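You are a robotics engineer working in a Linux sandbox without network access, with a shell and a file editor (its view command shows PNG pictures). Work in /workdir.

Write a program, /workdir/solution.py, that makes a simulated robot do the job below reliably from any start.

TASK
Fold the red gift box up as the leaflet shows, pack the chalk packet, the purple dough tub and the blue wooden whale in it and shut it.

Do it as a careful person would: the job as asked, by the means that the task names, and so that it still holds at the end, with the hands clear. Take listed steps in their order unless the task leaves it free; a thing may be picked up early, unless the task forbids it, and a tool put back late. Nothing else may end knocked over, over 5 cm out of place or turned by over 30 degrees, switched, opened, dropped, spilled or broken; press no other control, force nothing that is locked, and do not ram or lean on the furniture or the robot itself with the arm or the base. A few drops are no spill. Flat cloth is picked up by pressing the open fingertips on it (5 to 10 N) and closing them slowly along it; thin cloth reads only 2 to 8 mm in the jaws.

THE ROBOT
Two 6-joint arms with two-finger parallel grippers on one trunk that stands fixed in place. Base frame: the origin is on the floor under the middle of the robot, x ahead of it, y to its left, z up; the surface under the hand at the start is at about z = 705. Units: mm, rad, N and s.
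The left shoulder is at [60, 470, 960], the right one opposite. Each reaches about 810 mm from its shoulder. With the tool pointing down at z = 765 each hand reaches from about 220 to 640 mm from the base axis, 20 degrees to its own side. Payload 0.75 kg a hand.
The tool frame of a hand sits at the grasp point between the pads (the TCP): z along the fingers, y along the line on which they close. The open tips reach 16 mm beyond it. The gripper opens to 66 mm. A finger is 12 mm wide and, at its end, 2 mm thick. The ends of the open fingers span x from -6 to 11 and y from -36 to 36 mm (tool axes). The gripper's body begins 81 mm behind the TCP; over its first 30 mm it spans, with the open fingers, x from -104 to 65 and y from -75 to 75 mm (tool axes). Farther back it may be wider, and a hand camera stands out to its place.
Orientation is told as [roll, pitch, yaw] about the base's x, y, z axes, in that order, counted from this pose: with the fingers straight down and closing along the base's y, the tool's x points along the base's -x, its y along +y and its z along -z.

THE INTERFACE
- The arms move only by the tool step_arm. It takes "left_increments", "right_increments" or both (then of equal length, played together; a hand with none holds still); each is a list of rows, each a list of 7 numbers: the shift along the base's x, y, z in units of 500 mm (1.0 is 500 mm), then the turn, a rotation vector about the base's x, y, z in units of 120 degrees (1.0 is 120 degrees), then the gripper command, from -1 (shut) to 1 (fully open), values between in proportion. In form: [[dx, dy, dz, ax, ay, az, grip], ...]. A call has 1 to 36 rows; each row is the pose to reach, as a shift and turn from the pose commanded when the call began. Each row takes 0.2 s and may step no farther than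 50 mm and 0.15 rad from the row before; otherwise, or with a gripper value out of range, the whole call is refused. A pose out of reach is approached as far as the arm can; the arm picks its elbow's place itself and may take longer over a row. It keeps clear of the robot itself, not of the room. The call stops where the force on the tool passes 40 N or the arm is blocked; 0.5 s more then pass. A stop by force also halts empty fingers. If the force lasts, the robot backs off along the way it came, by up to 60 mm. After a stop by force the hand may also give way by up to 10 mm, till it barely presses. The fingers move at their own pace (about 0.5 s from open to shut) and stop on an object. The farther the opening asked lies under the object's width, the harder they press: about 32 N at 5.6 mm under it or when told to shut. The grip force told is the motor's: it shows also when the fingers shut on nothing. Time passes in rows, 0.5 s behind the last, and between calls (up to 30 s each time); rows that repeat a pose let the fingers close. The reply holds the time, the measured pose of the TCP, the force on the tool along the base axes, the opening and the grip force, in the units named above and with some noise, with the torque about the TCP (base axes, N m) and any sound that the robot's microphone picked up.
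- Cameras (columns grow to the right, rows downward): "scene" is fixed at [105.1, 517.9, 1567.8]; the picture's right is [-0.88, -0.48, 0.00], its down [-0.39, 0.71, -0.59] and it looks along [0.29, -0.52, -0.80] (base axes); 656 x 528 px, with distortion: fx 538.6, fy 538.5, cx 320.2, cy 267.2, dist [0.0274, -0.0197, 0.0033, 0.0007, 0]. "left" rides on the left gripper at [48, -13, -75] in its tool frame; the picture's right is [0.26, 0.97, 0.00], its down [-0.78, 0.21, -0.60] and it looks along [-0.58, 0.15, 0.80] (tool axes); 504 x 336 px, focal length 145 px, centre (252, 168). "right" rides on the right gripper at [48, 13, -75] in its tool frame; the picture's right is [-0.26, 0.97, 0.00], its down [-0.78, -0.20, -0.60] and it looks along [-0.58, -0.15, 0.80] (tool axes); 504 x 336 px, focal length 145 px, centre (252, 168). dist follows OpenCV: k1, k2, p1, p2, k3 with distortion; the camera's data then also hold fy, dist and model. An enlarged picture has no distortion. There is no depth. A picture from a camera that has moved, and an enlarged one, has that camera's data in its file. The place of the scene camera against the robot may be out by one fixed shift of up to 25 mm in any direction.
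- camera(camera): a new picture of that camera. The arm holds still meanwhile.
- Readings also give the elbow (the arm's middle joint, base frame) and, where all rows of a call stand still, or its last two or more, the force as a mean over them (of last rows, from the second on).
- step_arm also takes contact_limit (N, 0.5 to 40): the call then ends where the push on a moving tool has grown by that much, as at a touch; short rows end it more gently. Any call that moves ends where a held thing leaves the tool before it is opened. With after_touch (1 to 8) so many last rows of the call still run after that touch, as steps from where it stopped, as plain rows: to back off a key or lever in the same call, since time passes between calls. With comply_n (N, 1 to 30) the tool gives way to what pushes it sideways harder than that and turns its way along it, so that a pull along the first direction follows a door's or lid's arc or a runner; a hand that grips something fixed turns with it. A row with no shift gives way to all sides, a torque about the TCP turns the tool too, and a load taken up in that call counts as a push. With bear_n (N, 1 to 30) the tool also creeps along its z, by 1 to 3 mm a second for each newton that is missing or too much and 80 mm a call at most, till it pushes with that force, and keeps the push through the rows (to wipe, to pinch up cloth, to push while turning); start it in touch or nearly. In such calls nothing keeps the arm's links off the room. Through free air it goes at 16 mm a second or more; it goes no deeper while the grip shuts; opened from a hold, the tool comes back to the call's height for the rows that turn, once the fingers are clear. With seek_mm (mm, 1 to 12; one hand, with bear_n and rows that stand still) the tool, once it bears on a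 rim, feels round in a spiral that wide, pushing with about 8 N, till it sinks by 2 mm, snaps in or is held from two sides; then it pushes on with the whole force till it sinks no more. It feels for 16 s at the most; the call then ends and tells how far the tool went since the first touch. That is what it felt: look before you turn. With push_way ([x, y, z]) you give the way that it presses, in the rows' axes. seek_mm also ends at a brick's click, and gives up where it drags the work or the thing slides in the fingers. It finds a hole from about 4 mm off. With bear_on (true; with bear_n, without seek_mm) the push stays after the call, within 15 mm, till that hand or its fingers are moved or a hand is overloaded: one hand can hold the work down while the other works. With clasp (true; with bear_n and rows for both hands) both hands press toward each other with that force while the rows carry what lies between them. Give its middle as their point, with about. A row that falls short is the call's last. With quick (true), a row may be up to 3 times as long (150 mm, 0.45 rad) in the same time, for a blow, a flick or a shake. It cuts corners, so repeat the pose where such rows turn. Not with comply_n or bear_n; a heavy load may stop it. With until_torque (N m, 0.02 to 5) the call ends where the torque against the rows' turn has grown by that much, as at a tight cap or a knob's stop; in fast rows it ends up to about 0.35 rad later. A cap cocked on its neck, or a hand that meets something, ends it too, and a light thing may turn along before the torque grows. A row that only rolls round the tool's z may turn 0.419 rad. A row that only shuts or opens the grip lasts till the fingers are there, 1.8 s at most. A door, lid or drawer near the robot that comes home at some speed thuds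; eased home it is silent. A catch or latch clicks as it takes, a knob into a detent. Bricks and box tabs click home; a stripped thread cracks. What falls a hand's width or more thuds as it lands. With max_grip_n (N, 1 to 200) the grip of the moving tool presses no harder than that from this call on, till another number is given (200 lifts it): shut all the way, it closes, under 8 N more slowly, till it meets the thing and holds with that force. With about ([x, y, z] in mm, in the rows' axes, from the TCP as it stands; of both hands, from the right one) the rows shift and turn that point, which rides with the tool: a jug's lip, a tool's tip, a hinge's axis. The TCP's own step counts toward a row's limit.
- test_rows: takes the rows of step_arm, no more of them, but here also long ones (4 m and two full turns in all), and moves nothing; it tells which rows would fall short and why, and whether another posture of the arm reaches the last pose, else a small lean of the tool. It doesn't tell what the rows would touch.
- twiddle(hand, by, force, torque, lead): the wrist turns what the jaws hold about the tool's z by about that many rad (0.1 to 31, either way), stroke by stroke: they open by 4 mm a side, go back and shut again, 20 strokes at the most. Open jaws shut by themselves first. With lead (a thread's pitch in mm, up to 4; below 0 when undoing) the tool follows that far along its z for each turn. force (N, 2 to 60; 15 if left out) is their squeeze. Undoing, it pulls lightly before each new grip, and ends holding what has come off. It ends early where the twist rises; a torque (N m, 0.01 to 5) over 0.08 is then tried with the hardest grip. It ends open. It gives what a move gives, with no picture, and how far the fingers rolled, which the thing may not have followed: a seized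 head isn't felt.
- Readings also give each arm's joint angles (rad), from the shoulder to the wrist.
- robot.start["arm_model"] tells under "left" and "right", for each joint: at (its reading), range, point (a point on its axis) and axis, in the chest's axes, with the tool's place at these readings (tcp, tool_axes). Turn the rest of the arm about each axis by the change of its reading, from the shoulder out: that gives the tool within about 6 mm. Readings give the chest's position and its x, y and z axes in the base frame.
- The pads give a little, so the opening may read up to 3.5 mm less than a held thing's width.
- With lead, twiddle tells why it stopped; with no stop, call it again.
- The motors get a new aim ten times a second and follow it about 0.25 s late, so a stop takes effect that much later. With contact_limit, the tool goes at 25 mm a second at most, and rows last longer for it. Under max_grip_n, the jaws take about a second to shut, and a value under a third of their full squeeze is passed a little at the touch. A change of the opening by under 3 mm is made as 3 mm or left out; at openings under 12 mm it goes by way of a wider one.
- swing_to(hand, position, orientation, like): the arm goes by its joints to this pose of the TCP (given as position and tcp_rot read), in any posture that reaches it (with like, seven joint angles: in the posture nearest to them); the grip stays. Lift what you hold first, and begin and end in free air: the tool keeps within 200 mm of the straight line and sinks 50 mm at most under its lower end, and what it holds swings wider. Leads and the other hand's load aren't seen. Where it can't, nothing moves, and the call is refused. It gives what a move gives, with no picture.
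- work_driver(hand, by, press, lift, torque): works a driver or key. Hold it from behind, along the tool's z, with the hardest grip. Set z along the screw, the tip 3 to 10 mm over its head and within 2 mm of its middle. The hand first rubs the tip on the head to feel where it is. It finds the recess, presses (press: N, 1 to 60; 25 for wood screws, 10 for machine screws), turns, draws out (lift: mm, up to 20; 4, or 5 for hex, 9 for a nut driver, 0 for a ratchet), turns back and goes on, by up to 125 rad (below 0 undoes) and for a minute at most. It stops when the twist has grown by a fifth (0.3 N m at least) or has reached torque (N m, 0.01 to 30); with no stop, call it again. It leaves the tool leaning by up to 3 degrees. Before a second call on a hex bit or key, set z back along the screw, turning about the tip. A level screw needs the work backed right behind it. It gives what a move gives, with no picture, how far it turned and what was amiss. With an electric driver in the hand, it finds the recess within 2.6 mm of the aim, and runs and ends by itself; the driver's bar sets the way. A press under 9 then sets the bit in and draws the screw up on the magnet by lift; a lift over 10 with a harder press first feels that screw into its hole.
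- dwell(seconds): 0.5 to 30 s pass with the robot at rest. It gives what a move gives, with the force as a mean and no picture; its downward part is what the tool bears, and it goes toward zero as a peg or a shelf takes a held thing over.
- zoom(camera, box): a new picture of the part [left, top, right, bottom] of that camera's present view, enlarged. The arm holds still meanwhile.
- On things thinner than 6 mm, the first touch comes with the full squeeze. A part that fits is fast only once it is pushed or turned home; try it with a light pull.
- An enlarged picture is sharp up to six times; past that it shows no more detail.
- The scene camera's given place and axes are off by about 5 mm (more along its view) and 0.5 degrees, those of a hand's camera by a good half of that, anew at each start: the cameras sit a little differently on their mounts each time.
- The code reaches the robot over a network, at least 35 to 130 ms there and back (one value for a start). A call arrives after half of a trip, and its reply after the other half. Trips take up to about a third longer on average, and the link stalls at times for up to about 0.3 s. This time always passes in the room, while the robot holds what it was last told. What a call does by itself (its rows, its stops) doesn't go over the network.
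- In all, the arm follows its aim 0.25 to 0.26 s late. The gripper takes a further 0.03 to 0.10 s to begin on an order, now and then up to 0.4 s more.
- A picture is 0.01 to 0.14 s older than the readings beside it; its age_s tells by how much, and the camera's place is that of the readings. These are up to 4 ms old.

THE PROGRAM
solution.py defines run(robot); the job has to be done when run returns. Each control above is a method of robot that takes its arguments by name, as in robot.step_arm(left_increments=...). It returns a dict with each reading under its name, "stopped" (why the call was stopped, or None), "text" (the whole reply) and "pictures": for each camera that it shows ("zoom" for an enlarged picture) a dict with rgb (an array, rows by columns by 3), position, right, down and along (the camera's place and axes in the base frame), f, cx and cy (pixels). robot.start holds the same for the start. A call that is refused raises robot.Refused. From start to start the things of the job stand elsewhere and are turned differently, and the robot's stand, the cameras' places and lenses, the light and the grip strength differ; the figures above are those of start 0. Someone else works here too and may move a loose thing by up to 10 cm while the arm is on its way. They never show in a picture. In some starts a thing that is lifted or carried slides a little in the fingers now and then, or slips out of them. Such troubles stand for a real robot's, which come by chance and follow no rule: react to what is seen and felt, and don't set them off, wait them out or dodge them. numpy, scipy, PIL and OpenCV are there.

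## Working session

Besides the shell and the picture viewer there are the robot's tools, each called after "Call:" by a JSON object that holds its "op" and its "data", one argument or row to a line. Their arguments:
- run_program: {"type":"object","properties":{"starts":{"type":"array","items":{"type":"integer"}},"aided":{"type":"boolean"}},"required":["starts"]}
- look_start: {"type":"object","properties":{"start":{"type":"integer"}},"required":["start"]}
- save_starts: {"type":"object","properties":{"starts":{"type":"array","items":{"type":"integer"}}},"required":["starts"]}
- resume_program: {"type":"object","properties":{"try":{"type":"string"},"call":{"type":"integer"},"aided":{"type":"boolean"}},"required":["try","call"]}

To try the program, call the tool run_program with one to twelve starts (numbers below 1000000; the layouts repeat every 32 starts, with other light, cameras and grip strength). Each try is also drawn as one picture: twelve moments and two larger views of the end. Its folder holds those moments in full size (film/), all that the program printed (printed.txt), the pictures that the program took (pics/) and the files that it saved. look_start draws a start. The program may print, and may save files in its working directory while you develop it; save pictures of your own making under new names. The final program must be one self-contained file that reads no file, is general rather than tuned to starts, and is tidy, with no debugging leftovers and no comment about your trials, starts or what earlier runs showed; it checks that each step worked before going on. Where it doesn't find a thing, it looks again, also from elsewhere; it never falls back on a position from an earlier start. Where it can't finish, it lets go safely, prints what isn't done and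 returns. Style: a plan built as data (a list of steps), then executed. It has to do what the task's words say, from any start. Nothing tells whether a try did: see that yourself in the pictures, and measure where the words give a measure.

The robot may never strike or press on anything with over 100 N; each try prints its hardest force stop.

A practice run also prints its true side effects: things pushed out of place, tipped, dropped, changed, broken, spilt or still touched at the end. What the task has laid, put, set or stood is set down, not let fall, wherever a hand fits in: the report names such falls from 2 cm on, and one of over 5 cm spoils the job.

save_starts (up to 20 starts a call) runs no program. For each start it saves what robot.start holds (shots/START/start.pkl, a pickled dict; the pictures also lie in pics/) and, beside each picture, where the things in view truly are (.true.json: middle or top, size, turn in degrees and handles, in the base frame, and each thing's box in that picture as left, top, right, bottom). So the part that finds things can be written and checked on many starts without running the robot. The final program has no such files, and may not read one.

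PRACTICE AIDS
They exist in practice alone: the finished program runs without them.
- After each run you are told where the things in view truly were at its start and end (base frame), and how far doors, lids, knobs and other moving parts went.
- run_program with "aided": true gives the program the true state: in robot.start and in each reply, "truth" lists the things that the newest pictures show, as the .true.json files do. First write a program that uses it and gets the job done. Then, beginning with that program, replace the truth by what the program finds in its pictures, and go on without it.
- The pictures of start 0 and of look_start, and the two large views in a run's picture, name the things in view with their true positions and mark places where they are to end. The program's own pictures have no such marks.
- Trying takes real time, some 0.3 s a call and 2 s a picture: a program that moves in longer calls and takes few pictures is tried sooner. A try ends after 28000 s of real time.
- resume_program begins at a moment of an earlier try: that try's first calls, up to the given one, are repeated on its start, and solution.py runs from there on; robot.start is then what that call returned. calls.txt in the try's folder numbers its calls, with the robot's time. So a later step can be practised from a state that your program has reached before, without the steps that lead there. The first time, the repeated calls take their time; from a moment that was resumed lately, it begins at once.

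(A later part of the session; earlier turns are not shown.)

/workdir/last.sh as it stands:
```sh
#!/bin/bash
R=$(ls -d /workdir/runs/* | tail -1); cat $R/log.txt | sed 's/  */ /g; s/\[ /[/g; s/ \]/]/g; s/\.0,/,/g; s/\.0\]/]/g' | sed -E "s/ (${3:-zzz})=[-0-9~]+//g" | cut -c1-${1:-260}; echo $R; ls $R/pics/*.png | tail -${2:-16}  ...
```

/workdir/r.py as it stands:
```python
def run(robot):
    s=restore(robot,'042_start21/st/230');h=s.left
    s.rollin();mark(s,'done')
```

Call:
{"op": "resume_program", "data": {
  "try": "042_start21",
  "call": 230,
  "aided": true
}}

```text
start 21: the program ran to its end; ended at 546 s after 24 calls; force stops 2, the hardest at 49 N; side effects: gift box front is still touched; gift box inner is still touched; picture: runs/043_start21/film.png
truly, at the start (base frame, mm): red gift box middle [464.0, 389.0, 706.0], turned 176.0 degrees; chalk packet middle [569.0, -102.0, 720.0], turned -81.0 degrees; red gift box inside top [464.0, 388.0, 708.0], turned 176.0 degrees; purple dough tub middle [484.0, -118.0, 725.0], turned -86.0 degrees; blue wooden whale middle [400.0, -109.0, 720.0], turned -94.0 degrees; tray of presents middle [483.0, -108.0, 712.0], turned -86.0 degrees; red gift box lid middle [451.0, 191.0, 706.0], turned to 0.0 degrees (shut 90.0, open 0.0); red gift box right lid wing middle [344.0, 195.0, 706.0], turned to 0.0 degrees (shut 90.0, open 0.0); red gift box back wall middle [457.0, 287.0, 706.0], turned to -0.0 degrees (shut 90.0, open 0.0); red gift box lid flap middle [444.0, 98.0, 706.0], turned to 0.0 degrees (shut 90.0, open 0.0); red gift box right back ear middle [341.0, 296.0, 706.0], turned to 0.0 degrees (shut 90.0, open 0.0); red gift box left lid wing middle [557.0, 180.0, 706.0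], turned to 0.0 degrees (shut 90.0, open 0.0); red gift box left back ear middle [574.0, 280.0, 706.0], turned to 0.0 degrees (shut 90.0, open 0.0); red gift box right side middle [348.0, 397.0, 706.0], turned to 0.0 degrees (shut 90.0, open 0.0); middle birch drawer middle [481.0, -178.0, 591.0], slid to 0.0 (shut 0.0, open 304.0); blue cylinder block middle [708.0, -93.0, 724.0], turned -73.0 degrees
truly, at the end (base frame, mm): red gift box middle [434.0, 342.0, 706.0], turned 180.0 degrees; chalk packet middle [569.0, -102.0, 720.0], turned -81.0 degrees; red gift box inside top [434.0, 340.0, 708.0], turned 180.0 degrees; purple dough tub middle [484.0, -118.0, 725.0], turned -86.0 degrees; blue wooden whale middle [400.0, -109.0, 720.0], turned -94.0 degrees; red gift box inner wall middle [435.0, 397.0, 748.0], turned to 68.7 degrees (shut 90.0, open 0.0); red gift box front wall middle [435.0, 421.0, 732.0], turned to 83.7 degrees (shut 90.0, open 0.0); red gift box wall top middle [435.0, 421.0, 759.0], turned to 59.1 degrees (shut 90.0, open 0.0); red gift box right front ear middle [372.0, 416.0, 733.0], turned to 89.0 degrees (shut 90.0, open 0.0); red gift box left front ear middle [498.0, 415.0, 733.0], turned to 89.1 degrees (shut 90.0, open 0.0); red gift box right side middle [342.0, 342.0, 732.0], turned to 88.0 degrees (shut 90.0, open 0.0); red gift box left side middle [526.0, 341.0, 732.0], turned to 88.4 degrees (shut 90.0, open 0.0); red gift box right back ear middle [369.0, 262.0, 733.0], turned to 75.6 degrees (shut 90.0, open 0.0); red gift box left back ear middle [500.0, 258.0, 733.0], turned to 68.2 degrees (shut 90.0, open 0.0); red gift box back wall middle [434.0, 239.0, 706.0], turned to 0.0 degrees (shut 90.0, open 0.0); left birch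 drawer middle [481.0, 244.0, 591.0], slid to 0.0 (shut 0.0, open 304.0)
truly, parts that move: red gift box lid turns from 90 (shut) to 0 (open) degrees: 0 at the start, -0.1 to 0.1 on the way, 0 at the end; red gift box right lid wing turns from 90 (shut) to 0 (open) degrees: 0 at the start, 0 to 0.4 on the way, 0.4 at the end; red gift box back wall turns from 90 (shut) to 0 (open) degrees: -0 at the start, -1.2 to 0.1 on the way, 0 at the end; red gift box lid flap turns from 90 (shut) to 0 (open) degrees: 0 at the start, 0 to 0 on the way, 0 at the end; red gift box right back ear turns from 90 (shut) to 0 (open) degrees: 0 at the start, 0 to 76.2 on the way, 75.6 at the end; red gift box left lid wing turns from 90 (shut) to 0 (open) degrees: 0 at the start, 0 to 0.2 on the way, 0.2 at the end; red gift box left back ear turns from 90 (shut) to 0 (open) degrees: 0 at the start, 0 to 68.7 on the way, 68.2 at the end; red gift box right side turns from 90 (shut) to 0 (open) degrees: 0 at the start, 0 to 92.2 on the way, 88 at the end
```

```bash
cd /workdir && ./last.sh 190 1 'lbe|rbe' | grep -Ev "^ (F|open)" | sed -E 's/^(look [0-9]+ [0-9.]+ \[[^]]*\] [-0-9.]+).*\|/\1/'
```

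```text
look 233 0.64 [12.9 -2.6 -0.8] -0.3 fw=45 iw=33 lfe=84 ls=87 rfe=79 rs=82 @428,362,706 y-180 t0
 call 239 step_arm row 4 passed its limit at 49 N ['stops so far: 1, the hardest at 49 N']
 p t532 240 A [-64. 48.8] B [-12.1 41.4] g 52.4 0.8 F [0. -0. 4.] fw=83 iw=56 lfe=89 ls=86 rfe=113 rs=92 wt=56 @437,335,706 y-180 t0
 call 241 step_arm row 9 passed its limit at 46 N ['stops so far: 2, the hardest at 49 N']
 p t534 242 A [-59.7 44.3] B [-20.3 42.2] g 39.5 1.4 F [1. -0. -0.] fw=83 iw=69 lfe=89 ls=87 rfe=89 rs=87 wt=54 @436,334,707 y180 t0
 call 243 step_arm None ['stops so far: 2, the hardest at 49 N']
 p t537 244 A [-50.3 24.] B [-27.3 23.8] g 23.0 1.9 F [-1. 0. 4.] fw=88 iw=79 lfe=90 ls=88 rfe=90 rs=88 wt=80 @438,331,706 y179 t0
 call 245 step_arm row 3 the held thing left the tool; C=M ['stops so far: 2, the hardest at 49 N']
 p t539 246 A [-44. 22.4] B [-29.8 20.8] g 14.3 19.0 F [1. -0. 2.] fw=89 iw=94 lfe=90 ls=88 rfe=90 rs=88 wt=76 @436,330,706 y180 t0
 call 247 step_arm None ['stops so far: 2, the hardest at 49 N']
 p t541 248 A [-40.8 23.5] B [-27.4 20.6] g 13.7 21.5 F [0. -1. 9.] bw=-1 fw=89 iw=98 lfe=90 ls=88 rfe=90 rs=88 wt=74 @435,332,710 y179 t3
 call 249 step_arm None ['stops so far: 2, the hardest at 49 N']
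 p t542 250 A [-40.7 23.4] B [-27.3 20.5] g 13.7 21.3 F [-2. -0. 8.] bw=-1 fw=89 iw=98 lfe=90 ls=88 rfe=90 rs=88 wt=74 @435,332,710 y179 t3
== mark 250 squeezed
 call 251 step_arm None ['stops so far: 2, the hardest at 49 N']
 p t544 252 A [-41.1 19.7] B [-27.4 20.4] g 13.7 21.6 F [-5. 1. 8.] fw=90 iw=102 lfe=90 ls=88 rfe=91 rs=88 wt=70 @435,332,706 y180 t0
 call 253 step_arm None ['stops so far: 2, the hardest at 49 N']
 p t546 254 A [-58.3 16.] B [-13.2 18.4] g 45.1 0.7 F [0. -1. 1.] fw=84 iw=69 lfe=89 ls=88 rfe=89 rs=88 wt=59 @434,342,706 y180 t0
== mark 254 done
/workdir/runs/043_start21
304_zoom 
```

```bash
cd /workdir; ls; cat mk.sh last.sh; wc -l src/*.py dev.py e9.py r.py; cat src/a_base.py src/b_arm.py
```

```text
__pycache__
dev.py
e1.py
e2.py
e3.py
e4.py
e5.py
e6.py
e7.py
e8.py
e9.py
fing.py
fit0.py
fit1.py
kin.py
last.sh
lib0.py
lib1.py
mk.sh
mont.py
off.py
old_cal.py
pics
r.py
runs
shots
solution.py
src
start0
t.py
tab.py
util.py
v
#!/bin/bash
cd /workdir; cat src/[a-x]_*.py dev.py "$@" > solution.py; python3 -m py_compile solution.py
#!/bin/bash
R=$(ls -d /workdir/runs/* | tail -1); cat $R/log.txt | sed 's/  */ /g; s/\[ /[/g; s/ \]/]/g; s/\.0,/,/g; s/\.0\]/]/g' | sed -E "s/ (${3:-zzz})=[-0-9~]+//g" | cut -c1-${1:-260}; echo $R; ls $R/pics/*.png | tail -${2:-16} | xargs -n1 basename | sed 's/.png//' | tr '\n' ' '
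   78 src/a_base.py
  240 src/b_arm.py
   96 src/c_box.py
  170 src/d_see.py
   78 src/f_fold.py
   52 dev.py
  117 e9.py
    3 r.py
  834 total
import math
import re
import numpy as np
import cv2
from scipy.ndimage import map_coordinates
from scipy.optimize import least_squares
from scipy.spatial.transform import Rotation

X, Y, Z = np.eye(3)
DOWN = np.diag([-1.0, 1.0, -1.0])   # tool axes with the fingers straight down
TIP = 16.0                          # fingertips beyond the TCP
OPEN = 66.0                         # widest jaw


class Failed(Exception):
    """A step could not be done."""


# ---------------------------------------------------------------- geometry

def unit(v):
    v = np.asarray(v, float)
    return v / np.linalg.norm(v)


def rot(axis, angle):
    x, y, z = axis
    k = np.array([[0, -z, y], [z, 0, -x], [-y, x, 0]])
    return np.eye(3) + math.sin(angle) * k + (1 - math.cos(angle)) * k @ k


def turn(axis, degrees):
    return rot(axis, math.radians(degrees))


def exp_rot(v):
    angle = np.linalg.norm(v)
    return np.eye(3) if angle < 1e-12 else rot(np.asarray(v) / angle, angle)


def log_rot(r):
    return Rotation.from_matrix(r).as_rotvec()


def sind(a):
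    return np.sin(np.radians(a))


def cosd(a):
    return np.cos(np.radians(a))


def heading(v):
    return math.degrees(math.atan2(v[1], v[0]))


def wrap(degrees):
    return (degrees + 180) % 360 - 180


def tool(yaw, lean_to=0.0, lean=0.0):
    """Tool axes: turned by yaw, with the wrist leaning toward the heading lean_to."""
    return turn((-sind(lean_to), cosd(lean_to), 0), lean) @ turn(Z, yaw) @ DOWN


def project(cam, points):
    d = np.asarray(points, float) - cam['position']
    depth = np.maximum(d @ cam['along'], 1.0)
    x, y = d @ cam['right'] / depth, d @ cam['down'] / depth
    if 'dist' in cam:
        k1, k2, p1, p2, k3 = cam['dist']
        r2 = np.minimum(x * x + y * y, 2)
        g = 1 + k1 * r2 + k2 * r2 ** 2 + k3 * r2 ** 3
        x, y = (x * g + 2 * p1 * x * y + p2 * (r2 + 2 * x * x),
                y * g + p1 * (r2 + 2 * y * y) + 2 * p2 * x * y)
    return np.stack([cam['cx'] + cam['f'] * x, cam['cy'] + cam.get('fy', cam['f']) * y], -1)


# ---------------------------------------------------------------- the arms

class Arm:
    """Kinematics and friction of one arm. Its angles are: swivel, shoulder, elbow, roll, pitch, roll."""

    # Lag of each joint behind its aim (rad): constant, per load, per side, per side and load.
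    FRICTION = np.array([[0, 0, 4, 0], [0, 0, 8, 5], [0, 0, 6, 5], [0, 0, 3, 0], [0, 0, 4, 0], [0, 0, 5, 0]]) / 1000
    FRICTION_SPREAD = np.array([2, 12, 3, 4]) / 1000
    STIFFNESS = np.array([350, 350, 400, 140, 140, 100])     # N m per rad

    def __init__(self, start, name):
        model = start['arm_model'][name]
        shoulder, elbow, wrist = (np.array(model['point'][j]) for j in (1, 3, 5))
        self.shoulder = shoulder + np.round(start['chest position'], -1)
        self.upper, self.fore = np.linalg.norm(elbow - shoulder), np.linalg.norm(wrist - elbow)
        self.hand = np.linalg.norm(model['tcp'] - wrist)
        self.crank = model['at'][3] - math.acos(unit(elbow - shoulder) @ unit(wrist - elbow))
        self.sense = np.sign(model['axis'][0][2])
        self.limits = np.delete(model['range'], 2, 0) + np.array([0, 1, -1, 0, 0, 0])[:, None] * self.crank
        self.offsets = np.zeros(6)      # true joint angles less the read ones
        self.mount = np.zeros(6)        # shift and turn of the hand camera on its mount
        self.side = np.zeros(6)         # the way each joint last slid, -1 to 1
        self.friction = self.FRICTION.copy()
        self.lags = []

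    def chain(self, q):
        """TCP, tool axes, and a point and the axis of every joint."""
        r, p, points, axes = np.eye(3), self.shoulder, [], []
        for axis, angle, length in zip((Z, Y, Y, Z, Y, Z), q, (0, self.upper, self.fore, 0, self.hand, 0)):
            points.append(p)
            axes.append(r @ axis)
            r = r @ rot(axis, angle)
            p = p + length * r[:, 2]
        return p, r, np.array(points), np.array(axes)

    def forward(self, q):
        return self.chain(q)[:2]

    def inverse(self, p, r, near=None):
        d = p - self.hand * r[:, 2] - self.shoulder
        bend = math.acos(np.clip((d @ d - self.upper ** 2 - self.fore ** 2) / (2 * self.upper * self.fore), -1, 1))
        tilt = math.atan2(math.hypot(d[0], d[1]), d[2]) - math.atan2(self.fore * math.sin(bend),
                                                                     self.upper + self.fore * math.cos(bend))
        swivel = math.atan2(d[1], d[0])
        m = (rot(Z, swivel) @ rot(Y, tilt + bend)).T @ r
        q = np.array([swivel, tilt, bend, math.atan2(m[1, 2], m[0, 2]), math.acos(np.clip(m[2, 2], -1, 1)),
                      math.atan2(m[2, 1], -m[2, 0])])
        if near is not None:
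            q += 2 * np.pi * np.round((near - q) / (2 * np.pi))
        return q

    def margin(self, poses):
        """How far (rad) a path keeps from the joint limits, full stretch and the straight wrist."""
        q, worst = None, 1.0
        for p, r, *_ in poses:
            q = self.inverse(p, r, q)
            read = q - self.offsets
            worst = min(worst, (read - self.limits[:, 0]).min(), (self.limits[:, 1] - read).min(),
                        read[2] - 0.2, 2 * (read[4] - 0.1))
        return worst

    def robot_angles(self, q):
        s = self.sense
        return [float(v) for v in (s * q[0], q[1] - self.crank, 0, q[2] + self.crank, s * q[3], q[4], s * q[5])]

    def friction_terms(self, q, side):
        p, r, points, axes = self.chain(q)
        masses = [((points[1] + points[2]) / 2, 1), ((points[2] + points[4]) / 2, 3),
                  (p - 120 * r[:, 2] - 10 * r[:, 0], 5)]
        load = 0.0012 * sum(np.sum(axes * np.cross(c - points, -Z), 1) * (np.arange(6) <= last) for c, last in masses)
        return np.stack([np.ones(6), load, side, side * np.abs(load)], 1)

    def lag(self, q, side):
        return np.sum(self.friction_terms(q, side) * self.friction, 1)

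    def give(self, q, force):
        """How far the joints give when the fingertips exert this force."""
        p, r, points, axes = self.chain(q)
        return np.cross(axes, p + TIP * r[:, 2] - points) @ force / 1000 / self.STIFFNESS

    def learn(self, q, side, lag, slid):
        """Refit the friction to the lags seen after free moves, the latest counting most."""
        self.lags = self.lags[-59:] + [(self.friction_terms(q, side), lag, slid)]
        terms, lags, used = (np.array(v) for v in zip(*self.lags))
        weights = used * 0.93 ** np.arange(len(lags))[::-1, None] / 0.0015 ** 2
        for j in range(6):
            f, w = terms[:, j], weights[:, j]
            self.friction[j] = self.FRICTION[j] + np.linalg.solve(
                f.T @ (f * w[:, None]) + np.diag(self.FRICTION_SPREAD ** -2),
                f.T @ (w * (lags[:, j] - f @ self.FRICTION[j])))

    def camera(self, picture, offsets=None, mount=None):
        """The picture with its camera where it truly was."""
        offsets = self.offsets if offsets is None else offsets
        mount = self.mount if mount is None else mount
        p, r = self.forward(picture['angles'])
        true_p, true_r = self.forward(picture['angles'] + offsets)
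        m = true_r @ exp_rot(mount[3:]) @ r.T
        return dict(picture, position=true_p + true_r @ (r.T @ (picture['position'] - p) + mount[:3]),
                    **{k: m @ picture[k] for k in ('right', 'down', 'along')})


class Hand:
    """Moves one hand through poses (TCP, tool axes, jaw gap) given as they truly are."""

    def __init__(self, session, name):
        self.session, self.name = session, name
        self.arm = Arm(session.last, name)
        self.aim = self.read()          # the pose that the robot has been told
        self.goal = (*self.read(), self.gap)

    def reading(self, key):
        return self.session.last[f'{self.name}_{key}']

    @property
    def gap(self):
        return self.reading('finger_gap')

    @property
    def squeeze(self):
        return self.reading('gripper_force')

    def read(self):
        return np.array(self.reading('position')), Rotation.from_euler('xyz', self.reading('tcp_rot')).as_matrix() @ DOWN

    def angles(self):
        near = np.delete(self.reading('joint angles'), 2) * [self.arm.sense, 1, 1, self.arm.sense, 1, self.arm.sense]
        return self.arm.inverse(*self.read(), near)

    def pose(self):
        return self.arm.forward(self.angles() + self.arm.offsets)

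    def picture(self):
        shot = self.session.call('camera', camera=self.name)['pictures'][self.name]
        return dict(shot, angles=self.angles(), gap=self.gap)

    def swing(self, p, r):
        """Go by the joints through free air. This also makes the aim known exactly."""
        q = self.arm.inverse(p, r) - self.arm.offsets
        before = self.angles()
        self.aim = self.arm.forward(q)
        self.session.call('swing_to', hand=self.name, position=self.aim[0].tolist(), like=self.arm.robot_angles(q),
                          orientation=Rotation.from_matrix(self.aim[1] @ DOWN).as_euler('xyz').tolist())
        self.arm.side = np.clip(self.arm.side + (self.angles() - before) / 0.001, -1, 1)
        self.goal = (*self.pose(), self.goal[2])

    def path(self, waypoints, step=30.0, swivel=0.09):
        """Poses along straight lines through the waypoints; None keeps that part of the pose."""
        (p, r, g), poses = self.goal, []
        for waypoint in waypoints:
            p2, r2, g2 = (old if new is None else new for old, new in zip((p, r, g), (*waypoint, None, None)))
            v = log_rot(r2 @ r.T)
            n = max(1, math.ceil(np.linalg.norm(p2 - p) / step), math.ceil(np.linalg.norm(v) / swivel))
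            poses += [(p + (p2 - p) * t, exp_rot(v * t) @ r, g + (g2 - g) * t) for t in np.arange(1, n + 1) / n]
            p, r, g = np.asarray(p2, float), r2, g2
        return poses

    def rows(self, poses, pushes):
        """For each pose, joint aims that lead it by the joints' lag and give, in steps that the robot takes."""
        arm, rows = self.arm, []
        q, side, told = self.angles() + arm.offsets, arm.side, arm.inverse(*self.aim, self.angles())
        for index, (pose, push) in enumerate(zip(poses, pushes)):
            new = arm.inverse(*pose[:2], q)
            side = np.clip(side + (new - q) / 0.001, -1, 1)
            aim = new - arm.offsets + arm.lag(new, side) + arm.give(new, -push * Z)
            (p, r), (p2, r2) = arm.forward(told), arm.forward(aim)
            n = math.ceil(max(1, np.linalg.norm(p2 - p) / 45, np.linalg.norm(log_rot(r2 @ r.T)) / 0.135,
                              np.abs(aim - told).max() / 0.2))
            rows += [dict(index=index, goal=pose, angles=told + (aim - told) * k / n, side=side,
                          slid=np.abs(new - q) > 0.004) for k in range(1, n + 1)]
            q, told = new, aim
        return rows

    def play(self, poses, push=0.0, free=False, carrying=False, **options):
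        """Run through the poses, pressing down with push (N). Returns why the robot stopped early, or None."""
        pushes = np.broadcast_to(push, len(poses))
        rows = self.rows(poses, pushes)
        while rows:
            p0, r0 = self.aim
            increments = []
            for row in rows[:36]:
                p, r = self.arm.forward(row['angles'])
                v = log_rot(r @ r0.T)
                if np.linalg.norm(v) > 2.0:
                    break
                increments.append([*((p - p0) / 500).tolist(), *(v / math.radians(120)).tolist(),
                                   float(np.clip(2 * row['goal'][2] / OPEN - 1, -1, 1))])
            last, before = rows[len(increments) - 1], self.angles()
            stopped = self.session.call('step_arm', **{f'{self.name}_increments': increments}, **options)['stopped']
            if stopped:
                at = re.search(r'row (\d+)', stopped)
                last = rows[min(int(at[1]), len(increments)) - 1] if at else last
                self.arm.side = np.clip(self.arm.side + (self.angles() - before) / 0.001, -1, 1)
                self.goal = (*self.pose(), last['goal'][2])
                self.aim = self.arm.forward(self.angles() + self.arm.lag(self.angles(), self.arm.side)
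                                            * ('measured one' not in stopped))
                if carrying or 'left the tool' not in stopped:
                    return stopped
                rest = last['index'] + 1        # card that slides out of the jaws is no reason to stop
                return self.play(poses[rest:], pushes[rest:], **options)
            self.aim, self.goal, self.arm.side = self.arm.forward(last['angles']), last['goal'], last['side']
            rows = rows[len(increments):]
            if free:
                self.arm.learn(self.angles(), last['side'], last['angles'] - self.angles(), last['slid'])
        return None

    def move(self, *waypoints, step=30.0, swivel=0.09, **options):
        return self.play(self.path(waypoints, step, swivel), **options)

    def fly(self, *waypoints, within=None):
        """Move through free air, easing in; with a tolerance, trim what error is left."""
        poses = [self.goal] + self.path(waypoints)
        (p, r, _), (p2, r2, g) = poses[-2:]
        v = log_rot(r2 @ r.T)
        stopped = self.play(poses[1:-1] + [(p + (p2 - p) * t, exp_rot(v * t) @ r, g) for t in (0.6, 0.85, 1)], free=True)
        for _ in range(2):
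            if stopped or within is None or np.linalg.norm(self.pose()[0] - p2) < within:
                break
            self.aim = self.arm.forward(self.angles() + self.arm.lag(self.angles(), self.arm.side))
            stopped = self.play([self.goal] * 2)
        return stopped

    def touch(self, depth, force=5):
        """Sink slowly by up to depth. True if the hand met something."""
        return self.move((self.goal[0] - depth * Z,), step=0.7, contact_limit=force) is not None


class Session:
    """The robot with its latest readings."""

    def __init__(self, robot):
        self.robot, self.last = robot, robot.start

    def call(self, name, **arguments):
        reply = getattr(self.robot, name)(**arguments)
        if 'left_position' in reply:
            self.last = reply
        return reply
```

```bash
cd /workdir; cat src/c_box.py src/d_see.py src/f_fold.py
```

```text
# ---------------------------------------------------------------- the box

CARD = 3.0      # thickness


def box_panels():
    """name: (parent, a point of its crease, direction away from the crease, outline), on the flat blank.

    The origin is the middle of the floor and y points toward the lid."""
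    def both(half):
        return half + [(-x, y) for x, y in half[::-1]]

    panels = {
        'floor': (None, (0, 0), (1, 0), both([(91.5, -76.6), (91.5, 76.6)])),
        'front wall': ('floor', (0, -76.6), (0, -1), both([(93.5, -127.7), (93.5, -76.6)])),
        'wall top': ('front wall', (0, -127.7), (0, -1), both([(89, -134.5), (89, -127.7)])),
        'inner wall': ('wall top', (0, -134.5), (0, -1),
                       both([(33, -185), (35, -188), (65, -188), (67, -185), (86, -185), (89, -134.5)])),
        'back wall': ('floor', (0, 76.6), (0, 1), both([(93.5, 76.6), (93.5, 127.6)])),
        'lid': ('back wall', (0, 127.6), (0, 1), both([(87.2, 127.6), (87.2, 270.7)])),
        'lid flap': ('lid', (0, 270.7), (0, 1), both([(82, 270.7), (70.5, 314)])),
    }
    for side, s in (('right', 1), ('left', -1)):
        def placed(outline, t=1):
            return [(s * x, t * y) for x, y in outline][::s * t]

        panels[f'{side} side'] = ('floor', (91.5 * s, 0), (s, 0),
                                  placed([(91.5, -73.2), (143, -73.2), (143, 73.2), (91.5, 73.2)]))
        for end, t in (('front', -1), ('back', 1)):
            panels[f'{side} {end} ear'] = (f'{side} side', (118 * s, 73.2 * t), (0, t),
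                                           placed([(95, 73.2), (141, 73.2), (141, 113.5), (131, 133), (95, 133)], t))
        panels[f'{side} lid wing'] = ('lid', (87.2 * s, 212), (s, 0),
                                      placed([(87.2, 135), (100, 142), (112, 153), (130, 182), (130, 248), (87.2, 264)]))
    return {name: (parent, np.array([*at, CARD / 2]), np.array([*out, 0.0]), np.array(outline, float))
            for name, (parent, at, out, outline) in panels.items()}


PANELS = box_panels()


def lineage(name):
    return [name] + lineage(PANELS[name][0]) if name else []


def panel_length(name):
    _, at, out, outline = PANELS[name]
    return np.sort((outline - at[:2]) @ out[:2])[-1 - 4 * (name == 'inner wall')]


class Box:
    """Where the box stands and how far each crease is bent (degrees)."""

    def __init__(self, origin, axes, bends=None):
        self.origin, self.axes = np.array(origin, float), axes
        self.bends = dict.fromkeys(PANELS, 0.0) | (bends or {})

    def frames(self):
        """For each panel, the turn and shift that take it from the flat blank to the room."""
        frames = {None: (self.axes, self.origin)}
        for name, (parent, at, out, _) in PANELS.items():
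            r, t = frames[parent]
            bend = turn((out[1], -out[0], 0), self.bends[name])
            frames[name] = (r @ bend, t + r @ (at - bend @ at))
        return frames

    def at(self, x, y, z=0.0):
        return self.origin + self.axes @ (x, y, z)

    def section(self, name, flip=1, along=0.0):
        """The plane across a crease whose parent panel lies flat."""
        _, at, out, _ = PANELS[name]
        return Section(self.at(*at[:2]) + along * self.axes @ np.cross(Z, out), self.axes @ out, self.axes[:, 2], flip)


class Section:
    """A plane across a crease: e points outward from the crease, h up from the table.

    The jaws close in this plane; roll lifts the outer finger above the inner one."""

    def __init__(self, origin, out, up, flip):
        self.origin, self.out, self.up, self.flip = origin, out, up, flip

    def point(self, e, h):
        return self.origin + e * self.out + h * self.up

    def pose(self, e, h, roll, gap, finger=-1):
        """The pose with the tip of the inner finger (-1), the outer one (1) or their middle (0) at (e, h)."""
        across = self.out * cosd(roll) + self.up * sind(roll)
        z = self.out * sind(roll) - self.up * cosd(roll)
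        y = across * self.flip
        return self.point(e, h) - finger * across * gap / 2 - TIP * z, np.stack([np.cross(y, z), y, z], 1), gap

    def local(self, p):
        return np.array([(p - self.origin) @ self.out, (p - self.origin) @ self.up])


# ---------------------------------------------------------------- seeing the fingers and the box

def profiles(image, centres, normals, reach):
    """The image sampled every quarter pixel along a short line through each centre."""
    steps = np.arange(-reach, reach + 0.01, 0.25)
    q = centres[:, None] + normals[:, None] * steps[:, None] - 0.5
    return steps, map_coordinates(image, [q[..., 1], q[..., 0]], order=1, cval=np.nan)


def step_place(values, first, width):
    """Where, in samples from first, a profile makes its step within the given width."""
    part = np.take_along_axis(values, np.clip(first[:, None] + np.arange(width + 1), 0, values.shape[1] - 1), 1)
    share = (part[:, -1:] - part) / (part[:, -1:] - part[:, :1] + 1e-6)
    return np.clip(share, -0.2, 1.2).sum(1) - 0.5


def image_normals(cam, points, tangents, outward):
    p = project(cam, points)
    t = project(cam, points + tangents) - p
    n = np.c_[t[:, 1], -t[:, 0]] / (np.linalg.norm(t, axis=1)[:, None] + 1e-9)
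    return p, n * np.sign(np.sum(n * (project(cam, points + outward) - p), 1))[:, None]


# Outline edges of an open finger (tool axes, y from its pad): from, to, outward, points.
FINGER_EDGES = [((-4.1, 0.7, 8), (-19.9, 4.9, -37), (-1, 0, 0), 14),
                ((8.7, 3.8, 13), (14.4, 14.9, -14), (0, 1, 0), 14),
                ((0, 0, 15.9), (5, 0, 15.9), (0, 0, 1), 5)]


def find_mount(arm, pictures):
    """How the hand camera sits on its mount, from where it sees its own fingers."""
    spread = np.r_[2.5, 2.5, 2.5, np.radians([0.25] * 3)]
    views = []
    for picture in pictures:
        p, r = arm.forward(picture['angles'])
        edges = [(np.linspace(a, b, n) + Y * picture['gap'] / 2, np.tile(unit(np.subtract(b, a)), (n, 1)),
                  np.tile(out, (n, 1))) for a, b, out, n in FINGER_EDGES]
        points, tangents, outward = (np.vstack([v * (1, s, 1) for v in part for s in (1, -1)]) @ r.T for part in zip(*edges))
        views.append((picture, picture['rgb'].mean(2) + 10, points + p, tangents, outward))
    x = np.zeros(6)
    for reach in (12, 8, 6, 4, 3, 3):
        found = []
        for picture, grey, points, tangents, outward in views:
            p, n = image_normals(arm.camera(picture, np.zeros(6), x * spread), points, tangents, outward)
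            steps, v = profiles(grey, p, n, reach + 1)
            rise = np.nan_to_num(np.log(v[:, 8:] / v[:, :-8]))
            k = rise.argmax(1)
            place = np.clip(np.nan_to_num(steps[k] + (step_place(v, k - 3, 14) - 3) / 4), -reach, reach)
            found.append((picture, points, p + n * place[:, None], n * (rise.max(1) > 0.15)[:, None]))

        def misfit(x):
            return np.concatenate([np.sum((project(arm.camera(picture, np.zeros(6), x * spread), points) - e) * n, 1)
                                   for picture, points, e, n in found] + [0.4 * x])

        x = least_squares(misfit, x, loss='cauchy', f_scale=max(0.4, reach / 6), max_nfev=8).x
    return x * spread


def outline_samples():
    """For each panel: points along its outline, with their tangents and outward normals."""
    samples = {}
    for name, (_, _, _, outline) in PANELS.items():
        rows = []
        for a, b in zip(outline, np.roll(outline, -1, 0)):
            length, t = np.linalg.norm(b - a), unit(b - a)
            if length > 20:
                rows += [[*(a + s * t), 0, *t, 0, t[1], -t[0], 0] for s in np.linspace(3, length - 3, int(length / 4))]
        samples[name] = np.array(rows).reshape(-1, 3, 3).transpose(1, 0, 2)
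    return samples


SAMPLES = outline_samples()
HULLS = {name: cv2.convexHull(panel[3].astype('f4'))[:, 0].astype(float) for name, panel in PANELS.items()}


def first_card(frames, eye, points):
    """How far along each ray from the eye the card is first met (1 is at the point), or infinity."""
    nearest = np.full(len(points), np.inf)
    for name, hull in HULLS.items():
        r, t = frames[name]
        start, ray = (eye - t) @ r, (points - eye) @ r
        far = (CARD / 2 - start[2]) / (ray[:, 2] + 1e-9)
        offset = (start[:2] + far[:, None] * ray[:, :2])[:, None] - hull
        edge = np.roll(hull, -1, 0) - hull
        inside = (edge[:, 0] * offset[..., 1] - edge[:, 1] * offset[..., 0] >= 0).all(1)
        nearest = np.where(inside & (far > 0), np.minimum(nearest, far), nearest)
    return nearest


def silhouette(box, cam):
    """Points of the box's outline against its surroundings: place, panel, pixel and outward normal there."""
    frames, eye, parts = box.frames(), cam['position'], []
    for index, (name, (flat, tangents, normals)) in enumerate(SAMPLES.items()):
        r, t = frames[name]
        view = (eye - t) @ r - flat
        upper = (np.sum(view * normals, 1) > 0) != (view[:, 2] > CARD / 2)
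        parts.append(((flat + CARD * upper[:, None] * Z) @ r.T + t, tangents @ r.T,
                      (normals + (2 * upper[:, None] - 1) * Z) @ r.T, np.full(len(flat), index)))
    points, tangents, outward, panel = (np.concatenate(v) for v in zip(*parts))
    aside = np.cross(points - eye, tangents)
    aside *= (np.sign(np.sum(aside * outward, 1)) / (np.linalg.norm(aside, axis=1) + 1e-9))[:, None]
    depth = (points - eye) @ cam['along']
    p, n = image_normals(cam, points, tangents, aside)
    keep = (depth > 25) & (p > 4).all(1) & (p < np.array(cam['rgb'].shape[1::-1]) - 4).all(1)
    for pixels in (1, 4):
        keep[keep] = np.isinf(first_card(frames, eye, (points + aside * (pixels * depth / cam['f'])[:, None])[keep]))
    return points[keep], panel[keep], p[keep], n[keep]


def redness(rgb):
    r, g, b = (rgb[..., c].astype('f4') for c in range(3))
    return (r - np.maximum(g, b)) / (r + g + 12)


def card_edges(cam, p, n, reach):
    """Along each normal, how far off red card gives way to something lighter; nan where it doesn't."""
    steps, green = profiles(cam['rgb'][..., 1].astype('f4') + 6, p, n, min(40, math.ceil(reach.max())) + 5)
    red = profiles(cam['red'], p, n, steps[-1])[1]
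    inner = np.fmax(red[:, :-40], red[:, 12:-28])
    rise = np.log(green[:, 24:-16] / green[:, 16:-24]) * (inner > 0.22) * (red[:, 30:-10] < 0.5 * inner)
    off = steps[20:-20] / reach[:, None]
    rise = np.nan_to_num(rise) * (np.abs(off) <= 1)
    k = (rise * (1 - 0.4 * off ** 2)).argmax(1)
    place = steps[k + 14] + step_place(green, k + 14, 12) / 4
    return np.where(rise[np.arange(len(k)), k] > 0.2, place, np.nan)


def fit_box(box, cams, pose_spread, bend_spread):
    """The box that best matches the pictures, given how far its pose (mm, degrees) and bends may be off.

    Also gives, for each loose bend, how uncertain it remains, and the share of the outline that was found."""
    names, loose = list(PANELS), list(bend_spread)
    cams = [dict(cam, red=redness(cam['rgb'])) for cam in cams]
    spread = np.r_[pose_spread, list(bend_spread.values())]
    moved_by = np.array([[hinge in lineage(name) for hinge in loose] for name in names])
    x, doubt = np.zeros(len(spread)), np.eye(len(spread))

    def state():
        v = x * spread
        return Box(box.origin + v[:3], exp_rot(np.radians(v[3:6])) @ box.axes,
                   box.bends | {name: box.bends[name] + d for name, d in zip(loose, v[6:])})

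    for slack in (1, 1, 0.7, 0.5, 0.3, 0.15, 0.08, 0.04, 0.02, 0.02):
        now, rows = state(), []
        frames = now.frames()
        for cam in cams:
            points, panel, p, n = silhouette(now, cam)
            if not len(p):
                continue
            pull = np.stack([np.sum((project(cam, points + 0.1 * axis) - p) * n, 1) * 10 for axis in (X, Y, Z)], 1)
            columns = [pull, np.radians(np.cross(points - now.origin, pull))]
            for j, name in enumerate(loose):
                (r, t), (_, at, out, _) = frames[name], PANELS[name]
                columns.append(np.radians(np.cross(points - r @ at - t, pull) @ r @ np.cross(out, Z) * moved_by[panel, j]))
            slope = np.column_stack(columns) * spread
            reach = 2 + 2.5 * np.sqrt(np.sum((slope @ doubt) * slope, 1) + slack ** 2 * np.sum(slope ** 2, 1))
            rows.append((slope, card_edges(cam, p, n, reach), reach, panel))
        if not rows:
            return box, dict(bend_spread), 0.0
        slope, off, reach, panel = (np.concatenate(v) for v in zip(*rows))
        seen, change = np.isfinite(off), np.zeros(len(x))
        slope, off, scale = slope[seen], off[seen], np.clip(reach[seen], 0, 40) / 4
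        for _ in range(4):
            weight = 0.25 / (scale ** 2 + (off - slope @ change) ** 2)
            doubt = np.linalg.inv(slope.T @ (slope * weight[:, None]) + np.eye(len(x)))
            change = doubt @ (slope.T @ (off * weight) - x)
        x += change
    return state(), dict(zip(loose, (np.sqrt(np.diag(doubt)) * spread)[6:])), np.sum(np.abs(off) < 1) / len(seen)


# ---------------------------------------------------------------- folding

TAPER = 0.093       # the pads lean apart behind their tips by this much per mm
SQUARE = -1.5       # roll at which one tip is on the card and the other just over the table
FULL_ROLL = 47.0
BEAR = dict(bear_n=13, push_way=[0, 0, -1])


def set_after(peak):
    """The bend that a crease keeps once it has been bent this far."""
    return max(0.0, 0.6 * (peak - 17))


class Flap:
    """A panel seen along its crease. A narrow strip between two creases may come before it and takes half the bend."""

    def __init__(self, length, strip=0.0):
        self.length, self.strip = length, strip

    def point(self, bend, share=1.0):
        """The point of its outer face at this share of its length."""
        along, normal = np.array([cosd(bend), sind(bend)]), np.array([sind(bend), -cosd(bend)])
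        root = self.strip * np.array([cosd(bend / 2), sind(bend / 2)]) + (0, CARD / 2)
        return root + share * self.length * along + CARD / 2 * normal

    def jaw_gap(self, bend, roll, anchor):
        """The gap at which the outer finger meets it while the inner one stands at anchor."""
        across, up = np.array([cosd(roll), sind(roll)]), np.array([-sind(roll), cosd(roll)])
        edge, normal = self.point(bend) - (anchor, CARD), np.array([sind(bend), -cosd(bend)])
        return edge @ (across - TAPER * up) if bend < roll + 85 else (edge @ normal) / (across @ normal)

    def course(self, bend, most, inmost):
        """Where the inner finger stands, and the (bend, roll) by which the outer one lifts it as far as it can.

        A low flap's edge sticks on the pad and rises with the roll; a steep one slides and can be shut in the jaws."""
        e, h = self.point(bend)
        anchor = max(inmost, e - TAPER * h - OPEN + 4)
        held_at = (self.point(bend) - (anchor, CARD)) @ (-sind(SQUARE), cosd(SQUARE))
        roll, course = SQUARE, [(bend, SQUARE)]
        while bend - roll < 42 and roll < (FULL_ROLL if held_at > 8 else 38) and bend < most:
            bend += 3
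            edge = self.point(bend) - (anchor, CARD)
            roll = min(FULL_ROLL, heading(edge) - math.degrees(math.asin(held_at / np.linalg.norm(edge))))
            course.append((bend, roll))
        while bend - roll >= 42 and bend < most:
            bend = min(most, bend + 5)
            roll = min(roll + 3.5, FULL_ROLL, heading(self.point(bend, 0.75) - (anchor, CARD)))
            course.append((bend, roll))
        return anchor, course


def leaned(pose, pivot, change):
    """The pose turned about a point."""
    return (pivot + change @ (pose[0] - pivot), change @ pose[1], *pose[2:])


def ear_poses(box, name, flip, most=140):
    """One finger stands inside the corner, where it backs the side, and the other sweeps the ear round against it."""
    side, _, out, _ = PANELS[name]
    inward, ahead = -box.axes @ PANELS[side][2], box.axes @ out
    anchor = np.array([17.0, -30.0])
    foot = box.at(PANELS[side][1][0], PANELS[name][1][1], CARD) + anchor[0] * inward + anchor[1] * ahead
    overhang = 50 * cosd(box.bends[side]) - 30 * sind(min(0, box.bends[name]))
    swings = np.arange(25, 70)
    clear = anchor[0] - (OPEN + 4) * sind(swings) + 19 * cosd(swings) < -overhang - 8
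    first = swings[np.argmax(clear)] if clear.any() else swings[-1]
    tips = [anchor + OPEN * np.array([-sind(first), cosd(first)])]
    for bend in np.linspace(0, most, 15):
        radius = 28 + 4 * bend / 140
        tips.append(radius * np.array([sind(bend), cosd(bend)]) + CARD / 2 * np.array([-cosd(bend), sind(bend)]))
    return [Section(foot, unit(u * inward + v * ahead), box.axes[:, 2], flip).pose(0, 0, 3.5, min(OPEN, math.hypot(u, v)))
            for u, v in tips - anchor]


def raised(pose, by):
    return (pose[0] + by * Z, *pose[1:])
```

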